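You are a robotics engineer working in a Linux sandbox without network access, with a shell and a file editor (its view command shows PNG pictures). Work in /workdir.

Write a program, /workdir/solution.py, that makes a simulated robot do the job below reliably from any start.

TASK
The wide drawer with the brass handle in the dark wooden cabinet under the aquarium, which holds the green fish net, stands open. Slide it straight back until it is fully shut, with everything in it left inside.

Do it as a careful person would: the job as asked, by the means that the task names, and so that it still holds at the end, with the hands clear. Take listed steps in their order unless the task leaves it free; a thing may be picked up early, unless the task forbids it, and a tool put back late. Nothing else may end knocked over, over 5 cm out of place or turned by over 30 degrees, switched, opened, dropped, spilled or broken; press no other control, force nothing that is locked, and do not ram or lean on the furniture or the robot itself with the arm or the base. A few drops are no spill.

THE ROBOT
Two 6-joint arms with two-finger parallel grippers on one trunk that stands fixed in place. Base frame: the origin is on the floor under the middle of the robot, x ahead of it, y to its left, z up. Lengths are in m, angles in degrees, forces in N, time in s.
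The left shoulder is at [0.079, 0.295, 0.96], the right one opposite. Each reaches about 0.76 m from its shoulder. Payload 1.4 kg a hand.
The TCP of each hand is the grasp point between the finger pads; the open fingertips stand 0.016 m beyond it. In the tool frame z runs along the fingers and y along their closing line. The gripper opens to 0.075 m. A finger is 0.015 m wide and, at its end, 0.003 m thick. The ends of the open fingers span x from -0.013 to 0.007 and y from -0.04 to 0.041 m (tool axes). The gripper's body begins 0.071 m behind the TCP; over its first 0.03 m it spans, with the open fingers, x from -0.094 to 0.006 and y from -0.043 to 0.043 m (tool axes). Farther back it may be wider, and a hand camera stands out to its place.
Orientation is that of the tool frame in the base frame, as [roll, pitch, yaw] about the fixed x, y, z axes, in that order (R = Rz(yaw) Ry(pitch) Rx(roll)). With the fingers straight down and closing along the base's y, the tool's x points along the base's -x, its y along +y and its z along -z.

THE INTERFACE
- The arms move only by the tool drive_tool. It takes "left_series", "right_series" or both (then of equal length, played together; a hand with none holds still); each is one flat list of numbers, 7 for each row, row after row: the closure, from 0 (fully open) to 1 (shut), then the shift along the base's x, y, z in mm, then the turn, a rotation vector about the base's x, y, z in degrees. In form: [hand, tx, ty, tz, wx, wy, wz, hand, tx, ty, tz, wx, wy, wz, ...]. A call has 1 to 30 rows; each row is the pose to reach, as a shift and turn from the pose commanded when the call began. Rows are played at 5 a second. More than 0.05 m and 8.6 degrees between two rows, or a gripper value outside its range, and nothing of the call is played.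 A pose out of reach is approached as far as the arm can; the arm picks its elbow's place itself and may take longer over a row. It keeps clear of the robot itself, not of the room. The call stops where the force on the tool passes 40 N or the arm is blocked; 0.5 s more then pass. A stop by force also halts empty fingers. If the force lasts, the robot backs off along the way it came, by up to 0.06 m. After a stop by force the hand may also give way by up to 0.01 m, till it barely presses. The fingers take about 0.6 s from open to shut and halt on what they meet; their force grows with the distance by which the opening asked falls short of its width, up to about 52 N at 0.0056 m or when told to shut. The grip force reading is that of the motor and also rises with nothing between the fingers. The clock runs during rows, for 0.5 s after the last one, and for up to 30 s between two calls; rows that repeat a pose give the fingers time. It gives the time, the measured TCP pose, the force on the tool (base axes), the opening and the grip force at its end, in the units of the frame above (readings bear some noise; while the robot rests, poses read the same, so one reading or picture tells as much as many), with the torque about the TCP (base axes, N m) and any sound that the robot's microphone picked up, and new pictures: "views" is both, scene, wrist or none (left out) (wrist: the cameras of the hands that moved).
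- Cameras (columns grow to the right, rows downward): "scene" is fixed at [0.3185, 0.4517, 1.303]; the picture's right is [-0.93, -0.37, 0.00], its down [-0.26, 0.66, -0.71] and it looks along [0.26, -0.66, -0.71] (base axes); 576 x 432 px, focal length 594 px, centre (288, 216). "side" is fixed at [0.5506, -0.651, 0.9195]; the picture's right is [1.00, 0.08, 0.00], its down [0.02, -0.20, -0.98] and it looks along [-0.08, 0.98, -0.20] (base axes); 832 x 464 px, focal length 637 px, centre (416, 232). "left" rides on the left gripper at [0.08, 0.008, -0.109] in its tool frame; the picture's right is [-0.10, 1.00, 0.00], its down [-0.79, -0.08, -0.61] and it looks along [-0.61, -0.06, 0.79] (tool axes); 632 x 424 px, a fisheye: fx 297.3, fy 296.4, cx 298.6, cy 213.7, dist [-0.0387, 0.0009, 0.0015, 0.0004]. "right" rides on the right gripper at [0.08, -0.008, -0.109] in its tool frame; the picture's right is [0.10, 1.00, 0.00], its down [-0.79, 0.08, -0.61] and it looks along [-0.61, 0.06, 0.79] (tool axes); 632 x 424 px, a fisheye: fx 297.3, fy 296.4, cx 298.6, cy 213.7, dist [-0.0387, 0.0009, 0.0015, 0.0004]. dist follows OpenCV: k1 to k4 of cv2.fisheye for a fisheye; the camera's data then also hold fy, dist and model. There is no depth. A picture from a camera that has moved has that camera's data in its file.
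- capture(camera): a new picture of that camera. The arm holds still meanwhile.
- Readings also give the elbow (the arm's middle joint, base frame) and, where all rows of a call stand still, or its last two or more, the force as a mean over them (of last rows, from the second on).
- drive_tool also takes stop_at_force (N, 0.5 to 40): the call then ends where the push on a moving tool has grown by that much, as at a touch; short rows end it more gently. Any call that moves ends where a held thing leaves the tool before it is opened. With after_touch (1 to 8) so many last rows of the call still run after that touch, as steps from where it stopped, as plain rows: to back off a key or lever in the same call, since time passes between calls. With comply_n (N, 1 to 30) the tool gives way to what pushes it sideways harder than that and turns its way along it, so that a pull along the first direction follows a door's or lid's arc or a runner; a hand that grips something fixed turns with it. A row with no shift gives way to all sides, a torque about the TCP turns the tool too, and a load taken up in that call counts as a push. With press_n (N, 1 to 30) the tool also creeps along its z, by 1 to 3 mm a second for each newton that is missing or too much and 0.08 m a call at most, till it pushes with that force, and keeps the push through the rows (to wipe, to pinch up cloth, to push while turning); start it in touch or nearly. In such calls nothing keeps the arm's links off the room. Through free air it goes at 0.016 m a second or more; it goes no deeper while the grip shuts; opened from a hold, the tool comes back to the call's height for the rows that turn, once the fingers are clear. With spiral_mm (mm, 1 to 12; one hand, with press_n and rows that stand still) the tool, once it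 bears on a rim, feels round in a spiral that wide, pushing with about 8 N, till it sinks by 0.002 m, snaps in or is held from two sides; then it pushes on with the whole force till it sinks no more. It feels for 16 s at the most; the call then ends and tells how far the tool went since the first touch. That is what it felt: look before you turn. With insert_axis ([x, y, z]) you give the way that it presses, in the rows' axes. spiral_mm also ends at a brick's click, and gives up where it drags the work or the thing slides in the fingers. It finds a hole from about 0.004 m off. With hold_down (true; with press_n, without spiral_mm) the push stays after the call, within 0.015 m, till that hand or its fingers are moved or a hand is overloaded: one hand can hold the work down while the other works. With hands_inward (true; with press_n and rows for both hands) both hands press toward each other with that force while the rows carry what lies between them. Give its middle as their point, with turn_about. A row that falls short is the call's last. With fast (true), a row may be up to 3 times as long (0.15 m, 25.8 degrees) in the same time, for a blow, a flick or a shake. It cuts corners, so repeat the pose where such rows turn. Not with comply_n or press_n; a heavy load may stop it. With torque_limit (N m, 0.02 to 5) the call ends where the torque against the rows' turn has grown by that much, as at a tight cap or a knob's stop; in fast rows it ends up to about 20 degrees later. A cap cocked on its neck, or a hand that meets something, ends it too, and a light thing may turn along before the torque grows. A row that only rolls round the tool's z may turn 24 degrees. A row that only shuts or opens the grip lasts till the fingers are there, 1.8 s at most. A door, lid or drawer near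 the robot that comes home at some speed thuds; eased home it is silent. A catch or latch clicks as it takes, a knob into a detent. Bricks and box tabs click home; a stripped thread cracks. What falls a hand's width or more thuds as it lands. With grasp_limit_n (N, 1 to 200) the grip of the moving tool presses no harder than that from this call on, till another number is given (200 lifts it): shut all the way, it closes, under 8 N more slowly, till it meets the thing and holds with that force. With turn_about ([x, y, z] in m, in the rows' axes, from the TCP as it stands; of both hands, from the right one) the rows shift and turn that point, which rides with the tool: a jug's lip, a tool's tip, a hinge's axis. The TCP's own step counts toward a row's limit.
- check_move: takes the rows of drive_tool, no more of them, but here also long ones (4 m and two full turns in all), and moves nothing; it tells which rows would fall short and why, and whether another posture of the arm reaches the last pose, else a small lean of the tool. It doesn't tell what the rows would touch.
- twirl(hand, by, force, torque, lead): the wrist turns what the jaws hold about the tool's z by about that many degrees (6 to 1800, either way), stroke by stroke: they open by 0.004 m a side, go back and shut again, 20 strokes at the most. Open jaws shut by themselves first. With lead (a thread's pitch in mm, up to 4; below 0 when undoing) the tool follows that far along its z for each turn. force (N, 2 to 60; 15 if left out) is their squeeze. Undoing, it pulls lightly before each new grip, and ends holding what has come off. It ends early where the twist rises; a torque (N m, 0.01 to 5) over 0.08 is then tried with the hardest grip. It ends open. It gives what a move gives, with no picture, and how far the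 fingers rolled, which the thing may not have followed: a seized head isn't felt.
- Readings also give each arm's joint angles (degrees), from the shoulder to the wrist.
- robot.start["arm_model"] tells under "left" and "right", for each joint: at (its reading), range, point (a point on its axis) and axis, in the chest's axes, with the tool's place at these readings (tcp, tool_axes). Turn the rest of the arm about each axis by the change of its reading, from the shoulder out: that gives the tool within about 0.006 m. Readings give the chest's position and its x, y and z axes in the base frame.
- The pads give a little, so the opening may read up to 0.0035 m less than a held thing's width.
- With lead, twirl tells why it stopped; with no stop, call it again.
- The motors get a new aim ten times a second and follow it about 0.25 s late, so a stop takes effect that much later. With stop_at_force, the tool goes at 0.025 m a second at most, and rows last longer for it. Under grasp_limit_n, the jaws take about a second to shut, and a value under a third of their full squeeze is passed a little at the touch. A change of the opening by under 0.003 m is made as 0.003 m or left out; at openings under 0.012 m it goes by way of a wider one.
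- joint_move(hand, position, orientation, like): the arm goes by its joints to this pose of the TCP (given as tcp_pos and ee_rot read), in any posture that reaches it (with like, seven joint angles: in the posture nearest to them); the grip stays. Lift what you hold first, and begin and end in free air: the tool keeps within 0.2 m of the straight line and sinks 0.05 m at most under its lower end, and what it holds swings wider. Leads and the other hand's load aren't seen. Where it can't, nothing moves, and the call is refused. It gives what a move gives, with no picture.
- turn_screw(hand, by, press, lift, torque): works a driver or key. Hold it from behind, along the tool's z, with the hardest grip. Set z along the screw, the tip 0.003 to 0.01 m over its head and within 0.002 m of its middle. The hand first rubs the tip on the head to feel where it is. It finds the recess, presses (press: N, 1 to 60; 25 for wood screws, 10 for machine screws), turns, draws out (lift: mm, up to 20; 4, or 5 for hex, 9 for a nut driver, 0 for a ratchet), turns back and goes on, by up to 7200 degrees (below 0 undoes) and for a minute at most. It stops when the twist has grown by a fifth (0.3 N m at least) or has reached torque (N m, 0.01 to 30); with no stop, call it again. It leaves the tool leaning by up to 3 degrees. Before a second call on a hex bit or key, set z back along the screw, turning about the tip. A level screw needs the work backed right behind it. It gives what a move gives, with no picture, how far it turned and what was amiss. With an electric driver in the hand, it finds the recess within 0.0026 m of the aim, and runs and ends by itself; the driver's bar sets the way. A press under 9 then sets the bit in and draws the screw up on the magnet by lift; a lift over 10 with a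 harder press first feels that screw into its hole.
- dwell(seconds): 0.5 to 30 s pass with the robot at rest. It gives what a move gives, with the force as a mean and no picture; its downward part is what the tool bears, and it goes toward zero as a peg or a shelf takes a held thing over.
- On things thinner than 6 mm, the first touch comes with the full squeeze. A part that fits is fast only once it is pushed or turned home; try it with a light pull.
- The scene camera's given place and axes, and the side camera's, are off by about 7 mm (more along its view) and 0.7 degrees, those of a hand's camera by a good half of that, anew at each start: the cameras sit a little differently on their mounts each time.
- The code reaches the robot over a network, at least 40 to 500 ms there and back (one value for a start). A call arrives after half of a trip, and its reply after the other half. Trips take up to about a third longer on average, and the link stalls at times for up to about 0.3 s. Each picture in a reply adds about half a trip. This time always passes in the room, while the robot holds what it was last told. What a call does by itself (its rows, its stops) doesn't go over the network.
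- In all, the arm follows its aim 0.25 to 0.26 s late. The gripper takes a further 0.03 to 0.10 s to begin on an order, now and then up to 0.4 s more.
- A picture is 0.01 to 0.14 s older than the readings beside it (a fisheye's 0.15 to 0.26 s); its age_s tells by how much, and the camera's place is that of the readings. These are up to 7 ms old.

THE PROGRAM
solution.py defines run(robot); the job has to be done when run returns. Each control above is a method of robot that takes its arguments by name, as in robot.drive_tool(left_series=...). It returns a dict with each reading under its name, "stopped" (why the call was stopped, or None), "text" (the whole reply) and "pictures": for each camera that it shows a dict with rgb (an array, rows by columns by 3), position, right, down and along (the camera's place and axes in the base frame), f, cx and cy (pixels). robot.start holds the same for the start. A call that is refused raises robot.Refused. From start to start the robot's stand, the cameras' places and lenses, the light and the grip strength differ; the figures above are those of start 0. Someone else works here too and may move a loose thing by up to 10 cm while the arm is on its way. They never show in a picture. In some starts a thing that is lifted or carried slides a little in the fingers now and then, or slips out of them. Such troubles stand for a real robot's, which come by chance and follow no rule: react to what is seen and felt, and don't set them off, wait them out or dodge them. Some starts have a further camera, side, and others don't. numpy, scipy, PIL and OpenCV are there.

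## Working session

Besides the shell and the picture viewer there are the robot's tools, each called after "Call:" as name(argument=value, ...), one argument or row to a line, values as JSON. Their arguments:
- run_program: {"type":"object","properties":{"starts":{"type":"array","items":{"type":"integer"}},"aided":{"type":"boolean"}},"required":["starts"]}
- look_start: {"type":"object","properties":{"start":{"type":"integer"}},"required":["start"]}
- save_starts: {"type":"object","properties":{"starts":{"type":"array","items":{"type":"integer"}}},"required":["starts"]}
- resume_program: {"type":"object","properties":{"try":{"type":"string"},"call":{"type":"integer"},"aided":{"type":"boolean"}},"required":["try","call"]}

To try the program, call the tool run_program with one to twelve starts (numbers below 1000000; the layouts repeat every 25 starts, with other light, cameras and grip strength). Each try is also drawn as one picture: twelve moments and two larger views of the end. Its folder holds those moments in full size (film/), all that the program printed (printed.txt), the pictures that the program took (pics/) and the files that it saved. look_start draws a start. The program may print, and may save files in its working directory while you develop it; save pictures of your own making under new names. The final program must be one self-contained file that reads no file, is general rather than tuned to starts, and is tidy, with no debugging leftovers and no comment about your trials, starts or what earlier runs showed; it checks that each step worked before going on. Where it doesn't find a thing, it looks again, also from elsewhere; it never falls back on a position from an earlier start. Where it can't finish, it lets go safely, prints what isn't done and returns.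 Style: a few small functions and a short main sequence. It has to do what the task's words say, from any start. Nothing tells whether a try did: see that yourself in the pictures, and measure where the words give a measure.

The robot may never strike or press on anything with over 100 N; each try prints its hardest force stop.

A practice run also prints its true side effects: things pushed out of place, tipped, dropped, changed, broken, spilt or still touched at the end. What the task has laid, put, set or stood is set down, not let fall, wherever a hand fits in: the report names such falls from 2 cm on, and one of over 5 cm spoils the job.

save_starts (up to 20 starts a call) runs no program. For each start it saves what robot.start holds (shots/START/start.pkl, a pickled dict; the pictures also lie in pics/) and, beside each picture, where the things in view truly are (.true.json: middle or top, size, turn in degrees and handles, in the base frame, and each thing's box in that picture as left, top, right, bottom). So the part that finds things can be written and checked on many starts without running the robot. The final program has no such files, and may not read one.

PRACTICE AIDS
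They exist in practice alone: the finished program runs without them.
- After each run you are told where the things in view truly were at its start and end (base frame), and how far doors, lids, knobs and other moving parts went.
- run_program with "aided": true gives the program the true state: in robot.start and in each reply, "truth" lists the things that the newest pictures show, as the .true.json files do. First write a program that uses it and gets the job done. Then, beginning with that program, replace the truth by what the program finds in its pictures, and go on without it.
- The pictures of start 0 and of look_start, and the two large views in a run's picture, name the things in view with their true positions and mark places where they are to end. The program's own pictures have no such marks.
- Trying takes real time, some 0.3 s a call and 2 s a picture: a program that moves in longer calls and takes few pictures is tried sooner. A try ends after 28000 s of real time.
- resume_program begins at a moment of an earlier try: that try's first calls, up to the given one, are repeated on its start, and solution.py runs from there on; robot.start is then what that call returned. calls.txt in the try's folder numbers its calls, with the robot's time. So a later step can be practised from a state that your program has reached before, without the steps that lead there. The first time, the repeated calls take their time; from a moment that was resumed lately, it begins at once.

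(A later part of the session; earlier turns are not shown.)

View /workdir/pics/m_scene0.png

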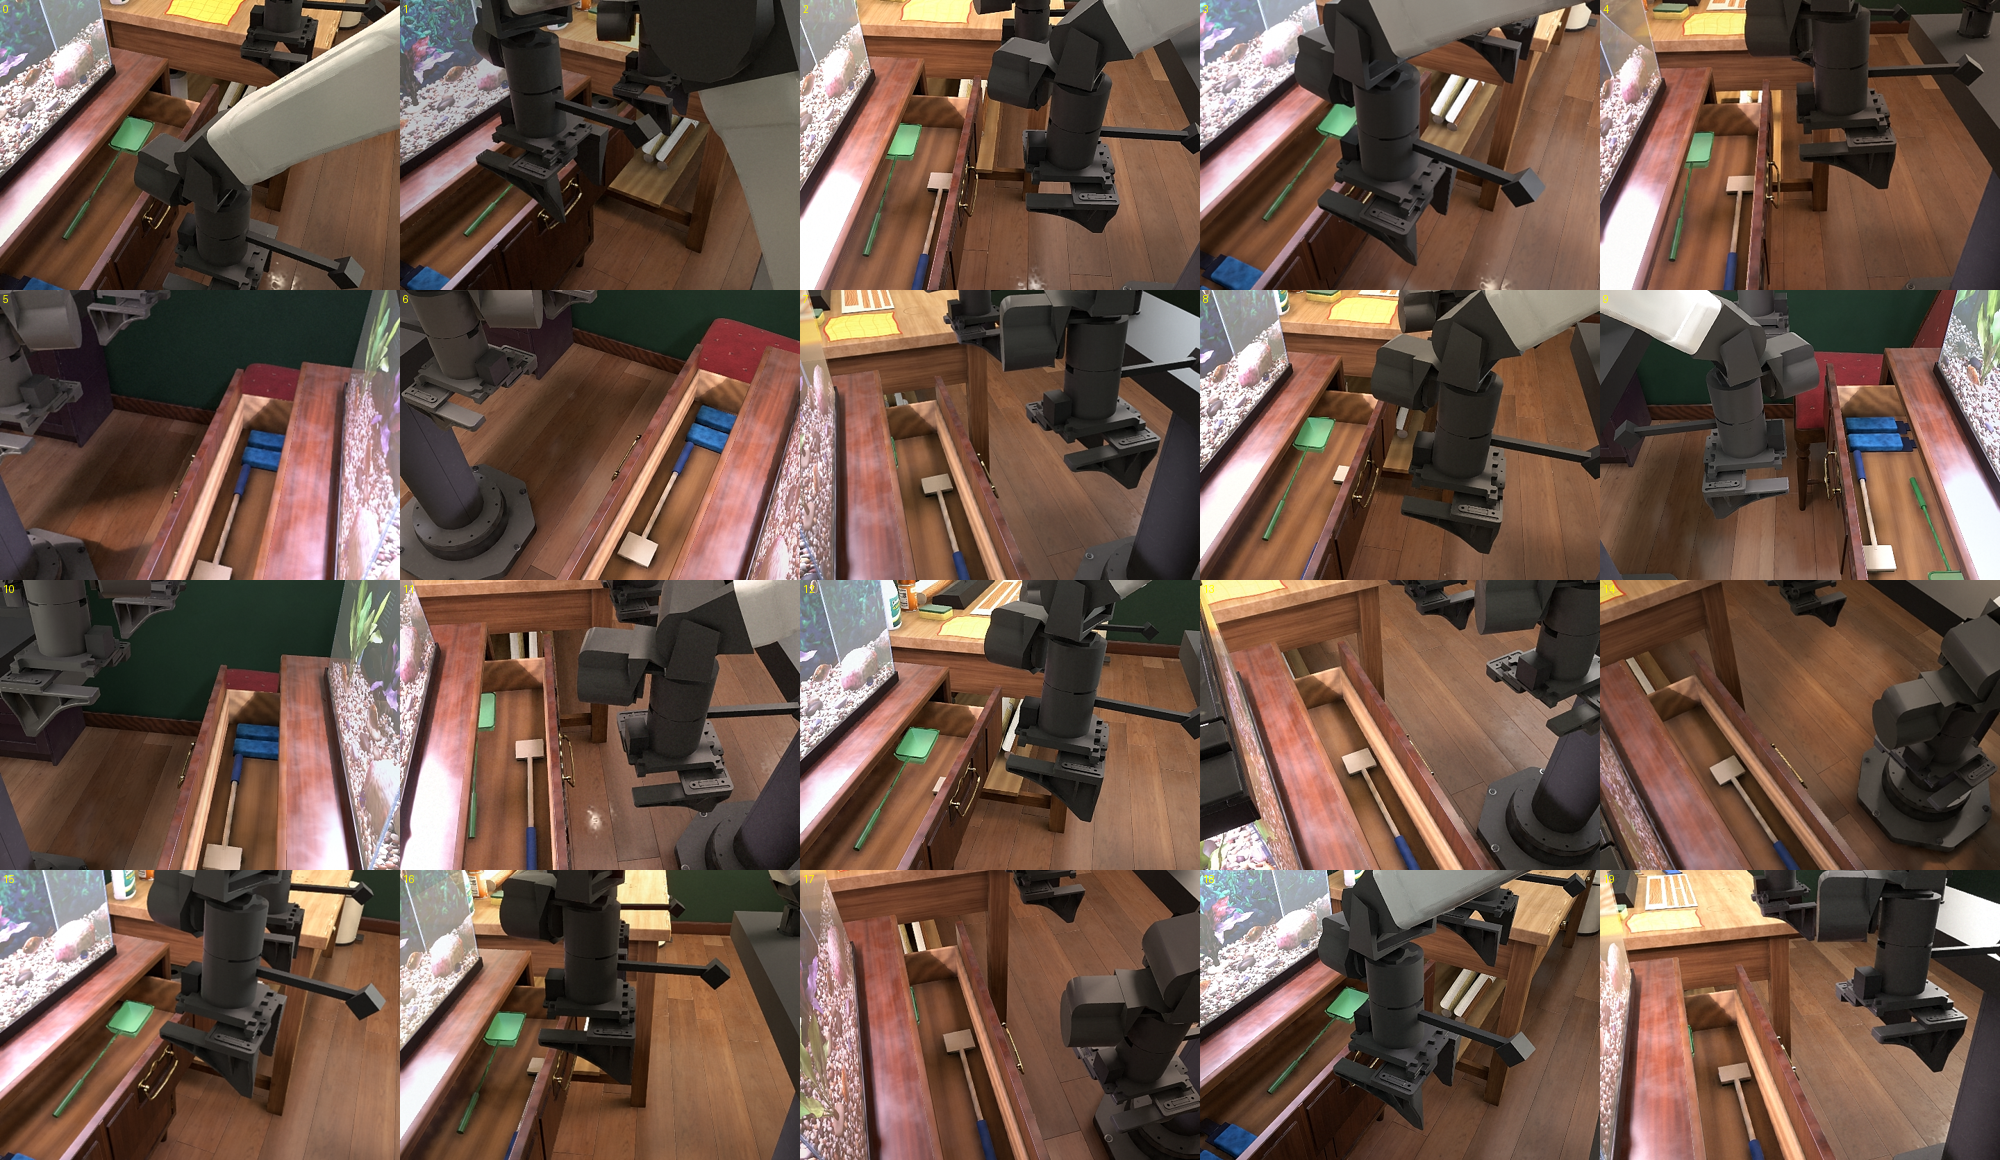

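View /workdir/pics/m_side0.png

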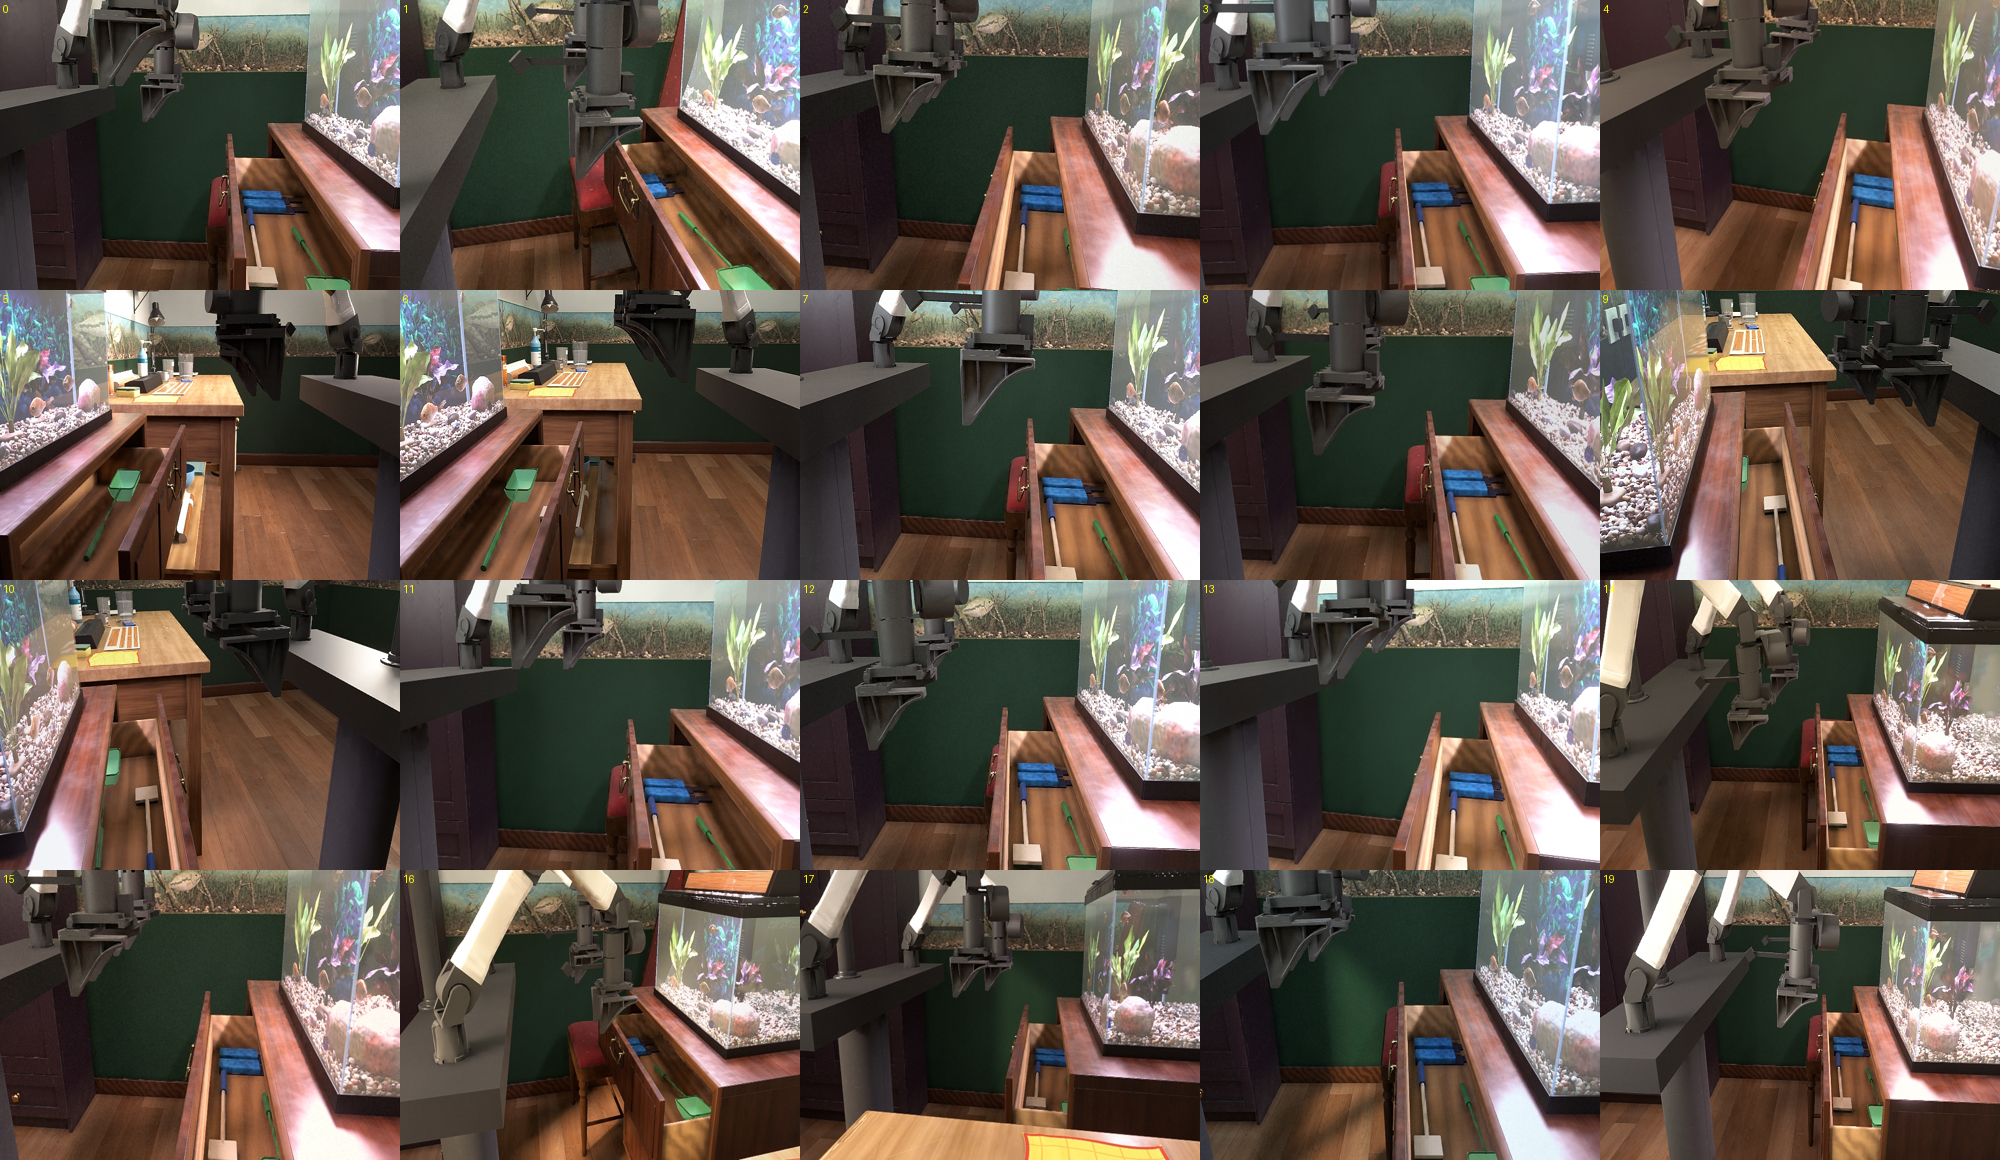

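View /workdir/pics/m_left0.png

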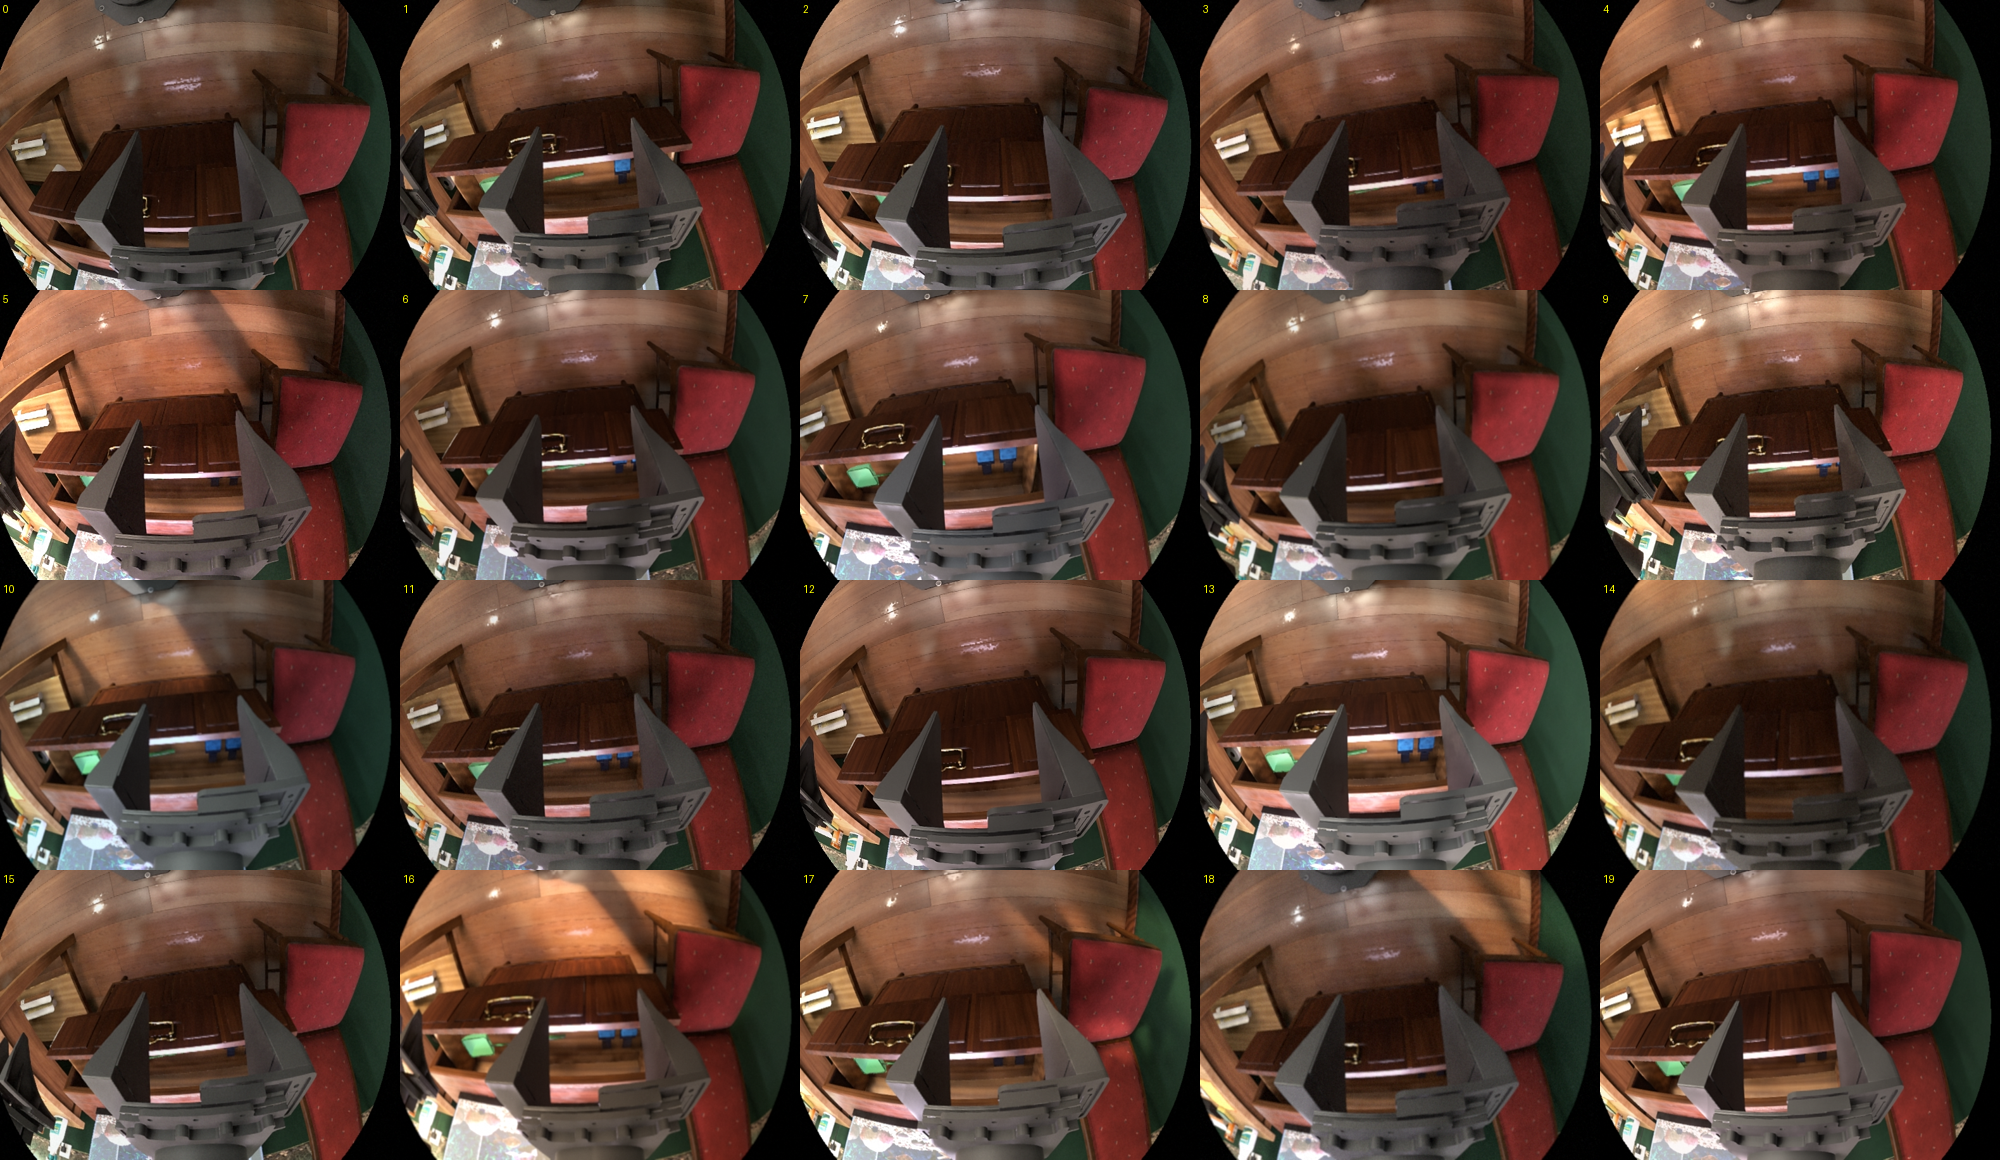

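```bash
cd /workdir; cat > solution.py <<'E'
import numpy as np, json
from scipy.spatial.transform import Rotation as Rot

def tilt(a, yaw=0):
    return Rot.from_euler('z', yaw, degrees=True)*Rot.from_euler('y', -a, degrees=True)*Rot.from_matrix(np.diag([-1.,1,-1]))

def rows(st, hand, pos, rot, grip, step=0.025, n=None):
    p=np.array(st[hand+'_tcp_pos']); r=Rot.from_euler('xyz', st[hand+'_ee_rot'], degrees=True)
    d=(np.array(pos)-p)*1000; w=(rot*r.inv()).as_rotvec(degrees=True)
    k=n or int(max(np.linalg.norm(d)/1000/step, np.linalg.norm(w)/6))+1
    return [float(v) for i in range(1,k+1) for v in (grip,*(d*i/k),*(w*i/k))]

def show(st,h):
    print(st['time_s'],st[h+'_tcp_pos'],st[h+'_ee_rot'],'F',st[h+'_wrist_force'],st[h+'_joint angles'],st['stopped'])

def run(robot):
    st=robot.start
    H=[t for t in st['truth'] if t['name']=='cabinet drawer'] if isinstance(st['truth'],list) else None
    print(type(st['truth']))
    if H is None: print(st['truth']); H=[t for t in st['truth']['things'] if t['name']=='cabinet drawer']
    h=np.array(H[0]['handles'][0])
    L=rows(st,'left',[0.40,0.15,0.80],tilt(50),1,n=12); R=rows(st,'right',[0.40,-0.15,0.80],tilt(50),1,n=12)
    print(robot.check_move(left_series=L,right_series=R)['text'])
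    st=robot.drive_tool(left_series=L,right_series=R,views='both')
    print(st['text']); print(st.keys())
    p=h+[-0.06,0.12,0.0]
    for a in (50,60,70,80):
        for dx in (0,0.24):
            print(a,dx,robot.check_move(left_series=rows(st,'left',p+[dx,0,0],tilt(a),1))['text'])
    st=robot.drive_tool(left_series=rows(st,'left',p,tilt(65),1),views='both'); show(st,'left')
    robot.capture(camera='side')
    for i in range(28):
        st=robot.drive_tool(left_series=[1,5,0,0,0,0,0,1,10,0,0,0,0,0]); show(st,'left')
        if 'sound' in st['text'] : print(st['text'])
        if st['stopped']: print(st['text']); break
    robot.capture(camera='side');robot.capture(camera='scene');robot.capture(camera='left')
    st=robot.drive_tool(left_series=[1,-20,0,0,0,0,0,1,-40,0,0,0,0,0,1,-80,0,0,0,0,0,1,-120,0,0,0,0,0],views='both'); show(st,'left')
    robot.capture(camera='side')
E
```

```text
(no output)
```

Call:
run_program(
  starts=[0],
  aided=true,
)

```text
start 0: the program ran to its end; ended at 45 s after 40 calls; force stops 1, the hardest at 41 N; side effects: none; picture: runs/004_start0/film.png
truly, at the start (base frame, m): cabinet drawer middle [0.673, 0.046, 0.619], slid to 0.15 (shut 0.0, open 0.25); brass bail handle middle [0.546, 0.05, 0.682], turned to -0.0 degrees (shut 0.0, open 80.0); algae scrubber middle [0.63, 0.069, 0.584], turned -90.0 degrees; new filter cartridge middle [0.71, 0.255, 0.585], turned -90.0 degrees; new filter cartridge middle [0.71, 0.32, 0.585], turned -90.0 degrees
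truly, at the end (base frame, m): cabinet drawer middle [0.823, 0.046, 0.619], slid to -0.0 (shut 0.0, open 0.25); brass bail handle middle [0.696, 0.05, 0.682], turned to -0.0 degrees (shut 0.0, open 80.0); left cabinet door middle [0.718, 0.215, 0.339], turned to 0.0 degrees (shut 0.0, open 105.0)
truly, parts that move: cabinet drawer slides from 0 (shut) to 250 (open) mm: 150 at the start, -0 to 150 on the way, -0 at the end; brass bail handle turns from 0 (shut) to 80 (open) degrees: -0 at the start, -0 to -0 on the way, -0 at the end; left cabinet door turns from 0 (shut) to 105 (open) degrees: 0 at the start, 0 to 0 on the way, 0 at the end; right cabinet door turns from 0 (shut) to 105 (open) degrees: 0 at the start, 0 to 0 on the way, 0 at the end
6.6] F [-10.2, 1.0, 7.6] [18.0, 70.8, 0.0, 100.1, -50.7, 106.0, 7.3] None
28.6 [0.6042, 0.1686, 0.6584] [176.8, 61.0, 176.6] F [-13.5, -0.1, 8.0] [17.6, 71.6, 0.0, 97.3, -48.7, 105.6, 7.1] None
29.9 [0.6148, 0.1686, 0.6586] [177.0, 61.1, 176.8] F [-9.5, 0.6, 4.7] [17.2, 72.5, 0.0, 94.2, -46.7, 105.2, 7.0] None
31.1 [0.6249, 0.1686, 0.6586] [177.0, 61.1, 176.9] F [-10.4, 0.8, 5.8] [16.9, 73.6, 0.0, 91.0, -44.6, 105.0, 6.8] None
32.4 [0.6351, 0.1684, 0.6585] [177.0, 61.1, 176.9] F [-13.4, 2.5, 8.6] [16.5, 74.7, 0.0, 87.8, -42.5, 104.7, 6.7] None
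33.6 [0.6456, 0.1681, 0.6587] [177.0, 61.1, 177.0] F [-10.5, 0.7, 5.3] [16.2, 76.0, 0.0, 84.1, -40.2, 104.5, 6.5] None
34.9 [0.6561, 0.1682, 0.6585] [177.0, 61.1, 177.0] F [-11.6, 0.9, 5.7] [15.9, 77.3, 0.0, 80.4, -37.8, 104.2, 6.4] None
36.2 [0.6664, 0.1678, 0.6586] [177.0, 61.1, 177.0] F [-12.9, 0.4, 6.1] [15.6, 78.8, 0.0, 76.5, -35.4, 104.0, 6.2] None
37.5 [0.6769, 0.1681, 0.6587] [177.2, 61.3, 177.2] F [-10.8, -0.1, 5.5] [15.2, 80.4, 0.0, 72.5, -33.2, 103.6, 6.1] None
38.7 [0.6932, 0.1691, 0.6668] [178.1, 62.7, 178.2] F [-12.2, 2.0, 6.4] [14.7, 81.8, 0.0, 67.7, -31.4, 103.2, 6.0] None
40.2 [0.691, 0.1676, 0.6595] [175.9, 59.7, 177.4] F [5.9, -2.0, -3.3] [15.2, 82.8, 0.0, 64.4, -25.8, 105.0, 6.6] stopped in row 2 (left hand): the force on the tool passed its limit at 41 N (the readings are from after the stop); the commanded pose is now the measured one
time_s: 40.2
left_tcp_pos: [0.691, 0.1676, 0.6595]
left_ee_rot: [175.9, 59.7, 177.4]
left_wrist_force: [5.9, -2.0, -3.3]
left_ft_torque: [-0.02, 0.08, 0.13]
left_finger_gap: 0.0
left_finger_force: 0.0
left_joint angles: [15.2, 82.8, 0.0, 64.4, -25.8, 105.0, 6.6]
left_elbow: [0.3319, 0.2262, 0.993]
right_tcp_pos: [0.4008, -0.1496, 0.8016]
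right_ee_rot: [179.1, 49.9, 179.1]
right_wrist_force: [0.3, -1.2, -1.4]
right_ft_torque: [0.03, 0.01, -0.02]
right_finger_gap: 0.0
right_finger_force: 39.7
right_joint angles: [31.7, 18.1, 0.0, 144.7, -28.2, 113.5, 22.3]
right_elbow: [0.147, -0.2461, 1.2109]
left joints allow a turn about the tool's z of: [120.0, -110.0]
chest position: [0.0001, -0.0, 0.96]
chest axes: [[1.0, 0.0, 0.0], [0.0, 1.0, 0.0], [0.0, 0.0, 1.0]]
stops so far: 1, the hardest at 41 N
stopped in row 2 (left hand): the force on the tool passed its limit at 41 N (the readings are from after the stop); the commanded pose is now the measured one
43.6 [0.5699, 0.1706, 0.6531] [175.8, 59.4, 176.4] F [3.8, -0.7, -5.8] [19.0, 69.3, 0.0, 105.5, -52.7, 107.4, 8.1] None
```

```bash
cd /workdir; head -90 runs/004_start0/printed.txt | cut -c1-400; ls runs/004_start0/pics
```

```text
<class 'list'>
every row is in reach
time_s: 3.6
left_tcp_pos: [0.4013, 0.1487, 0.8035]
left_ee_rot: [-179.2, 50.1, -179.2]
left_wrist_force: [1.1, 1.0, 3.0]
left_ft_torque: [0.0, 0.08, -0.06]
left_finger_gap: 0.0
left_finger_force: 40.0
left_joint angles: [31.9, 17.9, 0.0, 144.6, -28.0, 113.7, 22.3]
left_elbow: [0.146, 0.2471, 1.2109]
right_tcp_pos: [0.4018, -0.1491, 0.8027]
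right_ee_rot: [178.9, 50.0, 178.9]
right_wrist_force: [0.6, 0.6, 3.5]
right_ft_torque: [-0.01, 0.04, -0.02]
right_finger_gap: 0.0
right_finger_force: 39.9
right_joint angles: [31.7, 18.1, 0.0, 144.5, -28.1, 113.5, 22.3]
right_elbow: [0.147, -0.2461, 1.2109]
left joints allow a turn about the tool's z of: [140.0, -100.0]
right joints allow a turn about the tool's z of: [100.0, -140.0]
chest position: [0.0, -0.0, 0.96]
chest axes: [[1.0, 0.0, 0.0], [0.0, 1.0, 0.0], [0.0, 0.0, 1.0]]
dict_keys(['stopped', 'text', 'time_s', 'left_tcp_pos', 'left_ee_rot', 'left_wrist_force', 'left_ft_torque', 'left_finger_gap', 'left_finger_force', 'left_joint angles', 'left_elbow', 'right_tcp_pos', 'right_ee_rot', 'right_wrist_force', 'right_ft_torque', 'right_finger_gap', 'right_finger_force', 'right_joint angles', 'right_elbow', "left joints allow a turn about the tool's z of", "right joints 
50 0 every row is in reach
50 0.24 every row is in reach
60 0 every row is in reach
60 0.24 every row is in reach
70 0 every row is in reach
70 0.24 every row is in reach
80 0 left hand would fall short: row 5, 6, 7 (row 5: joint 4 at its end (1 is at the shoulder); short by 0.006 m and 1.0 degrees; no clear posture reaches the last pose from here; it does with the tool turned by [0.0, 15.0, 0.0] degrees about the base axes)
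80 0.24 every row is in reach
9.7 [0.4809, 0.1706, 0.6755] [178.7, 64.9, 179.1] F [-1.7, -0.1, 4.5] [24.4, 64.9, 0.0, 130.6, -78.2, 112.4, 10.5] None
11.9 [0.4932, 0.17, 0.6781] [179.5, 65.6, 179.8] F [-0.8, -0.9, 2.3] [23.6, 65.0, 0.0, 128.4, -77.0, 111.7, 10.2] None
13.3 [0.503, 0.1698, 0.6783] [179.4, 65.6, 179.7] F [-2.3, 0.0, 2.6] [23.0, 64.9, 0.0, 126.3, -75.0, 111.2, 9.8] None
14.5 [0.5132, 0.1692, 0.6784] [179.4, 65.6, 179.7] F [-2.3, -0.2, 2.8] [22.4, 65.2, 0.0, 124.1, -73.1, 110.6, 9.6] None
15.8 [0.5236, 0.1695, 0.6785] [179.4, 65.7, 179.7] F [-3.4, 0.9, 2.7] [21.8, 65.3, 0.0, 121.8, -71.1, 110.1, 9.2] None
17.1 [0.5335, 0.1696, 0.6791] [179.4, 65.7, 179.8] F [-2.4, 0.8, 3.5] [21.1, 65.6, 0.0, 119.6, -69.3, 109.5, 9.0] None
18.4 [0.541, 0.1693, 0.6768] [179.1, 65.3, 179.4] F [-5.4, 0.8, 5.9] [20.7, 66.0, 0.0, 117.5, -67.3, 109.1, 8.8] None
19.6 [0.5441, 0.1692, 0.6718] [177.8, 64.0, 178.0] F [-7.7, -0.3, 6.6] [20.6, 66.3, 0.0, 115.8, -64.6, 108.8, 8.5] None
20.9 [0.5509, 0.1691, 0.6686] [177.5, 63.1, 177.5] F [-10.6, 1.3, 8.8] [20.1, 66.9, 0.0, 113.6, -62.1, 108.1, 8.3] None
22.2 [0.5578, 0.1691, 0.6643] [177.1, 62.2, 177.0] F [-8.4, 0.8, 5.4] [19.7, 67.6, 0.0, 111.1, -59.5, 107.6, 8.1] None
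23.5 [0.5662, 0.1692, 0.6624] [176.9, 61.7, 176.8] F [-9.2, 0.8, 5.3] [19.2, 68.3, 0.0, 108.5, -57.1, 107.1, 7.9] None
24.7 [0.5754, 0.1691, 0.6608] [177.0, 61.5, 176.8] F [-7.7, -0.6, 3.2] [18.8, 69.1, 0.0, 105.9, -55.2, 106.6, 7.7] None
26.1 [0.5848, 0.169, 0.6597] [176.9, 61.2, 176.7] F [-10.1, 1.4, 4.7] [18.4, 69.8, 0.0, 103.1, -52.9, 106.4, 7.5] None
27.3 [0.5947, 0.1685, 0.6589] [176.8, 61.1, 176.6] F [-10.2, 1.0, 7.6] [18.0, 70.8, 0.0, 100.1, -50.7, 106.0, 7.3] None
28.6 [0.6042, 0.1686, 0.6584] [176.8, 61.0, 176.6] F [-13.5, -0.1, 8.0] [17.6, 71.6, 0.0, 97.3, -48.7, 105.6, 7.1] None
29.9 [0.6148, 0.1686, 0.6586] [177.0, 61.1, 176.8] F [-9.5, 0.6, 4.7] [17.2, 72.5, 0.0, 94.2, -46.7, 105.2, 7.0] None
31.1 [0.6249, 0.1686, 0.6586] [177.0, 61.1, 176.9] F [-10.4, 0.8, 5.8] [16.9, 73.6, 0.0, 91.0, -44.6, 105.0, 6.8] None
32.4 [0.6351, 0.1684, 0.6585] [177.0, 61.1, 176.9] F [-13.4, 2.5, 8.6] [16.5, 74.7, 0.0, 87.8, -42.5, 104.7, 6.7] None
33.6 [0.6456, 0.1681, 0.6587] [177.0, 61.1, 177.0] F [-10.5, 0.7, 5.3] [16.2, 76.0, 0.0, 84.1, -40.2, 104.5, 6.5] None
34.9 [0.6561, 0.1682, 0.6585] [177.0, 61.1, 177.0] F [-11.6, 0.9, 5.7] [15.9, 77.3, 0.0, 80.4, -37.8, 104.2, 6.4] None
36.2 [0.6664, 0.1678, 0.6586] [177.0, 61.1, 177.0] F [-12.9, 0.4, 6.1] [15.6, 78.8, 0.0, 76.5, -35.4, 104.0, 6.2] None
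37.5 [0.6769, 0.1681, 0.6587] [177.2, 61.3, 177.2] F [-10.8, -0.1, 5.5] [15.2, 80.4, 0.0, 72.5, -33.2, 103.6, 6.1] None
38.7 [0.6932, 0.1691, 0.6668] [178.1, 62.7, 178.2] F [-12.2, 2.0, 6.4] [14.7, 81.8, 0.0, 67.7, -31.4, 103.2, 6.0] None
40.2 [0.691, 0.1676, 0.6595] [175.9, 59.7, 177.4] F [5.9, -2.0, -3.3] [15.2, 82.8, 0.0, 64.4, -25.8, 105.0, 6.6] stopped in row 2 (left hand): the force on the tool passed its limit at 41 N (the readings are from after the stop); the commanded pose is now the measured one
time_s: 40.2
left_tcp_pos: [0.691, 0.1676, 0.6595]
left_ee_rot: [175.9, 59.7, 177.4]
left_wrist_force: [5.9, -2.0, -3.3]
left_ft_torque: [-0.02, 0.08, 0.13]
left_finger_gap: 0.0
left_finger_force: 0.0
left_joint angles: [15.2, 82.8, 0.0, 64.4, -25.8, 105.0, 6.6]
left_elbow: [0.3319, 0.2262, 0.993]
right_tcp_pos: [0.4008, -0.1496, 0.8016]
right_ee_rot: [179.1, 49.9, 179.1]
right_wrist_force: [0.3, -1.2, -1.4]
right_ft_torque: [0.03, 0.01, -0.02]
right_finger_gap: 0.0
right_finger_force: 39.7
right_joint angles: [31.7, 18.1, 0.0, 144.7, -28.2, 113.5, 22.3]
right_elbow: [0.147, -0.2461, 1.2109]
left joints allow a turn about the tool's z of: [120.0, -110.0]
chest position: [0.0001, -0.0, 0.96]
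chest axes: [[1.0, 0.0, 0.0], [0.0, 1.0, 0.0], [0.0, 0.0, 1.0]]
stops so far: 1, the hardest at 41 N
stopped in row 2 (left hand): the force on the tool passed its limit at 41 N (the readings are from after the stop); the commanded pose is now the measured one
43.6 [0.5699, 0.1706, 0.6531] [175.8, 59.4, 176.4] F [3.8, -0.7, -5.8] [19.0, 69.3, 0.0, 105.5, -52.7, 107.4, 8.1] None
000_left.json
000_left.png
000_right.json
000_right.png
000_scene.json
000_scene.png
000_side.json
000_side.png
002_left.json
002_left.png
002_right.json
002_right.png
002_scene.json
002_scene.png
011_left.json
011_left.png
011_scene.json
011_scene.png
012_side.json
012_side.png
041_side.json
041_side.png
042_scene.json
042_scene.png
043_left.json
043_left.png
044_left.json
044_left.png
044_scene.json
044_scene.png
045_side.json
045_side.png
```

View /workdir/runs/004_start0/film.png

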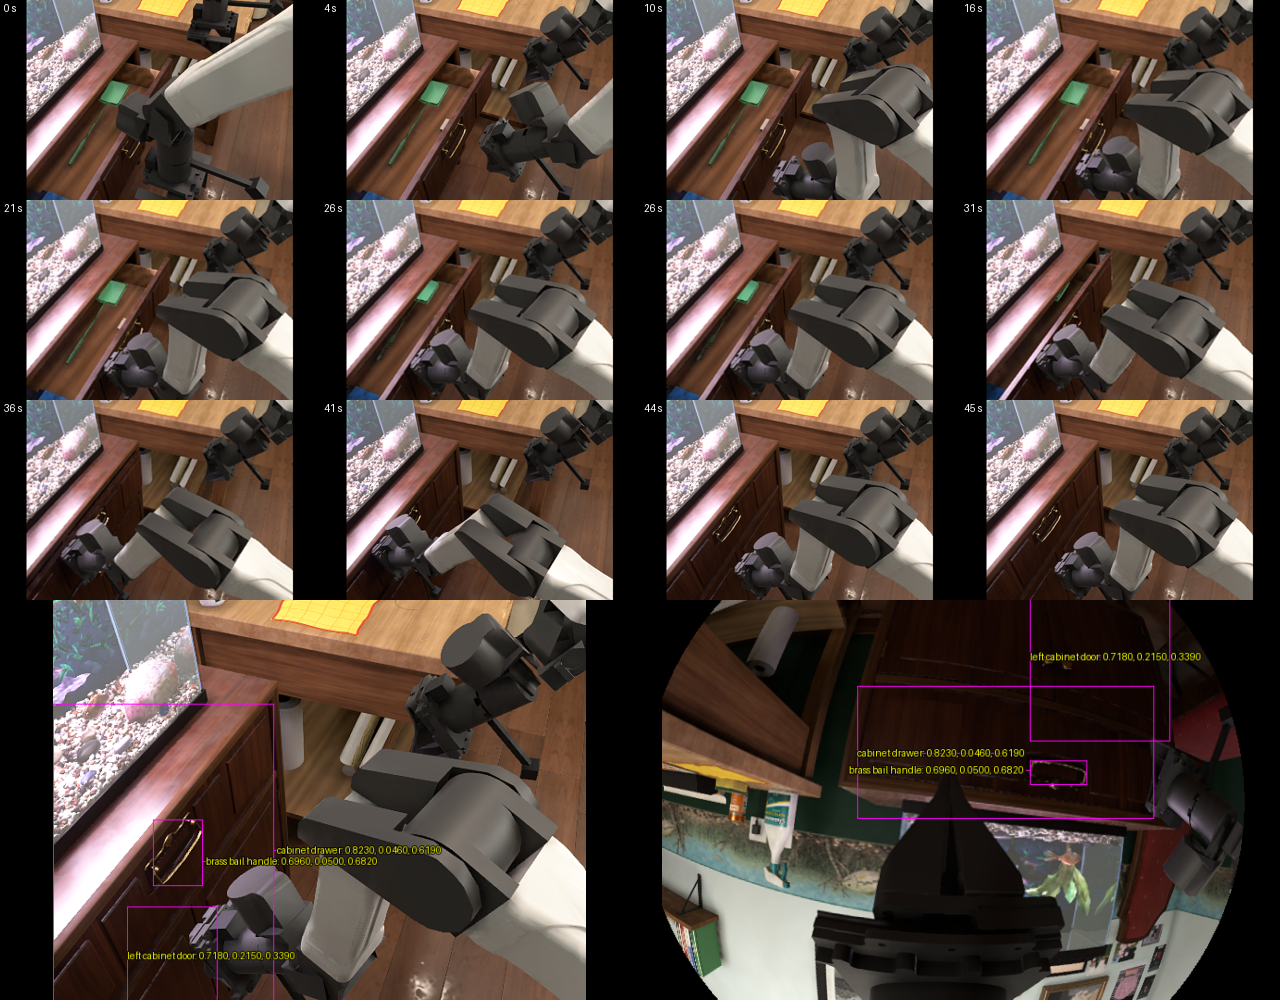

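```bash
cd /workdir; python -c "
from PIL import Image
P='runs/004_start0/pics/'
fs=['002_left','002_right','011_left','044_left','012_side','041_side']
M=Image.new('RGB',(1664,424*2+464))
for i,f in enumerate(fs): M.paste(Image.open(P+f+'.png'),(i%2*832,i//2*424))
M.save('pics/a.png')"
```

```text
(no output)
```

View /workdir/pics/a.png

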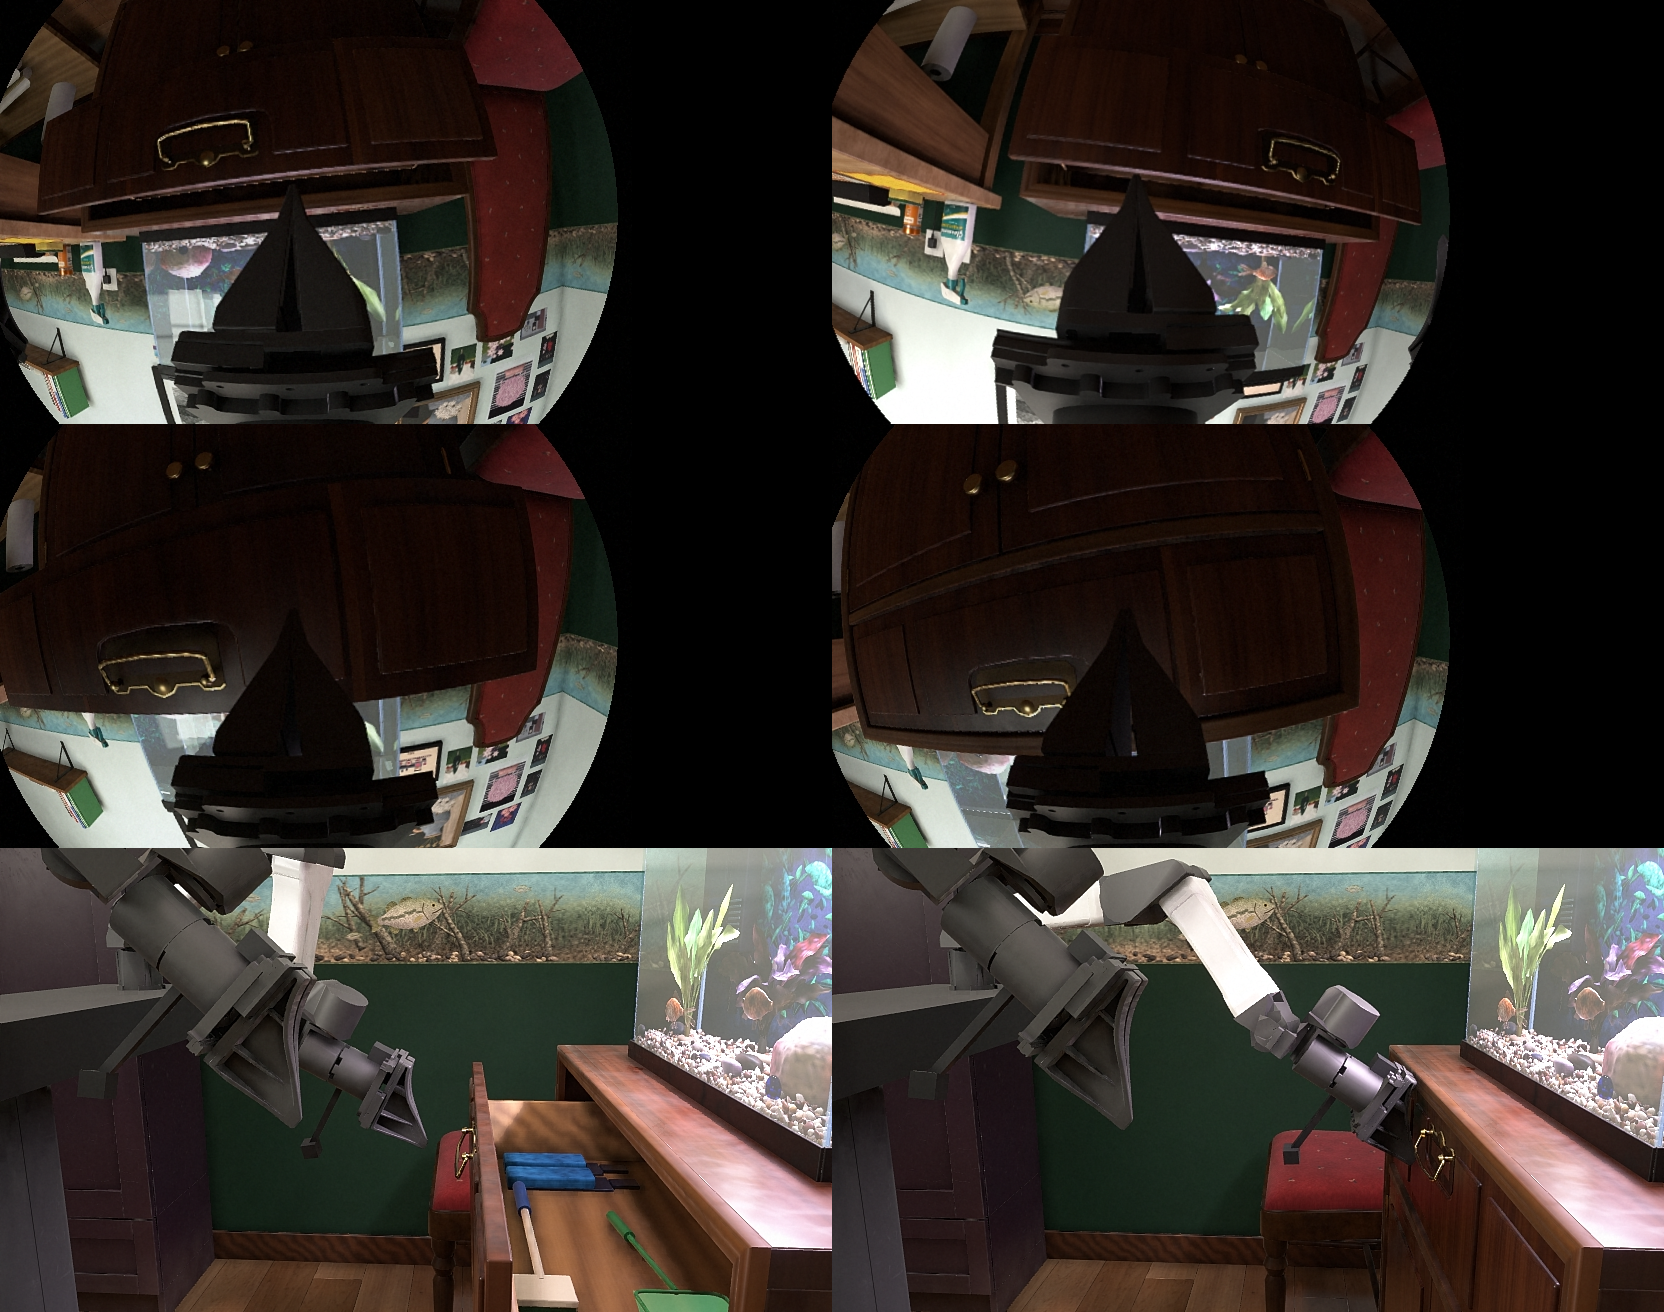

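```bash
cd /workdir; cat > ik.py <<'E'
import pickle,numpy as np
from scipy.spatial.transform import Rotation as Rot
from scipy.optimize import least_squares
M=pickle.load(open('shots/0/start.pkl','rb'))['arm_model']['left']
def fk(q):
    R=np.eye(3);t=np.zeros(3)
    for a,p,ax,q0 in zip(q,M['point'],M['axis'],M['at']):
        r=Rot.from_rotvec(np.array(ax)*np.radians(a-q0)).as_matrix();p=np.array(p)
        t=t+R@(p-r@p);R=R@r
    return R@np.array(M['tcp'])+t+[0,0,.96],R@np.array(M['tool_axes']).T
def tilt(a, yaw=0):
    return Rot.from_euler('z', yaw, degrees=True)*Rot.from_euler('y', -a, degrees=True)*Rot.from_matrix(np.diag([-1.,1,-1]))
def ik(p,r):
    def f(v):
        q=np.insert(v,2,0);P,R=fk(q)
        return np.r_[(P-p)*100,(Rot.from_matrix(R)*r.inv()).as_rotvec()*20]
    s=least_squares(f,[20,65,110,-60,105,10]);return s.x,s.cost
if __name__=='__main__':
  for y in (0.10,0.17):
    for z in (0.67,0.70):
        for a in (55,65,75,85):
            print(y,z,a,' | '.join('%.2f: e%3.0f w%3.0f%s'%(x,q[2],q[3],'!' if c>.01 else '') for x in (0.40,0.44,0.49,0.55,0.65,0.71,0.76) for q,c in [ik(np.array([x,y,z]),tilt(a))]))
E
python ik.py
```

```text
0.1 0.67 55 0.40: e135 w-59 | 0.44: e128 w-55 | 0.49: e117 w-48 | 0.55: e103 w-39 | 0.65: e 70 w-20 | 0.71: e 34 w -0 | 0.76: e 14 w  4!
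0.1 0.67 65 0.40: e136 w-78 | 0.44: e130 w-74 | 0.49: e120 w-67 | 0.55: e107 w-58 | 0.65: e 77 w-39 | 0.71: e 50 w-23 | 0.76: e 14 w -6!
0.1 0.67 75 0.40: e134 w-98 | 0.44: e128 w-93 | 0.49: e119 w-86 | 0.55: e107 w-75 | 0.65: e 79 w-56 | 0.71: e 54 w-41 | 0.76: e 14 w-19!
0.1 0.67 85 0.40: e127 w-117 | 0.44: e122 w-111 | 0.49: e115 w-102 | 0.55: e103 w-92 | 0.65: e 77 w-71 | 0.71: e 51 w-55 | 0.76: e 14 w-32!
0.1 0.7 55 0.40: e138 w-54 | 0.44: e130 w-50 | 0.49: e120 w-44 | 0.55: e105 w-36 | 0.65: e 73 w-18 | 0.71: e 40 w -0 | 0.76: e 14 w  8!
0.1 0.7 65 0.40: e140 w-75 | 0.44: e133 w-70 | 0.49: e124 w-64 | 0.55: e110 w-55 | 0.65: e 81 w-37 | 0.71: e 55 w-22 | 0.76: e 14 w -2!
0.1 0.7 75 0.40: e139 w-96 | 0.44: e133 w-91 | 0.49: e124 w-83 | 0.55: e111 w-73 | 0.65: e 84 w-55 | 0.71: e 61 w-41 | 0.76: e 14 w-15!
0.1 0.7 85 0.40: e133 w-116 | 0.44: e128 w-110 | 0.49: e120 w-101 | 0.55: e109 w-90 | 0.65: e 83 w-71 | 0.71: e 60 w-56 | 0.76: e 14 w-30!
0.17 0.67 55 0.40: e144 w-74 | 0.44: e136 w-67 | 0.49: e126 w-58 | 0.55: e111 w-47 | 0.65: e 80 w-27 | 0.71: e 52 w-11 | 0.76: e 14 w  6!
0.17 0.67 65 0.40: e144 w-95 | 0.44: e138 w-87 | 0.49: e128 w-77 | 0.55: e115 w-66 | 0.65: e 86 w-46 | 0.71: e 62 w-31 | 0.76: e 14 w -5
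0.17 0.67 75 0.40: e141 w-114 | 0.44: e135 w-106 | 0.49: e127 w-96 | 0.55: e114 w-84 | 0.65: e 88 w-63 | 0.71: e 66 w-48 | 0.76: e 33 w-29
0.17 0.67 85 0.40: e134 w-130 | 0.44: e129 w-122 | 0.49: e122 w-112 | 0.55: e110 w-99 | 0.65: e 85 w-78 | 0.71: e 63 w-63 | 0.76: e 28 w-42
0.17 0.7 55 0.40: e148 w-69 | 0.44: e140 w-62 | 0.49: e129 w-54 | 0.55: e114 w-44 | 0.65: e 83 w-25 | 0.71: e 56 w-10 | 0.76: e 14 w 10!
0.17 0.7 65 0.40: e149 w-91 | 0.44: e142 w-83 | 0.49: e132 w-74 | 0.55: e118 w-63 | 0.65: e 90 w-44 | 0.71: e 67 w-30 | 0.76: e 32 w-11
0.17 0.7 75 0.40: e147 w-112 | 0.44: e141 w-104 | 0.49: e132 w-93 | 0.55: e119 w-81 | 0.65: e 92 w-61 | 0.71: e 71 w-48 | 0.76: e 43 w-32
0.17 0.7 85 0.40: e141 w-130 | 0.44: e135 w-122 | 0.49: e128 w-111 | 0.55: e116 w-98 | 0.65: e 91 w-77 | 0.71: e 70 w-63 | 0.76: e 43 w-47
```

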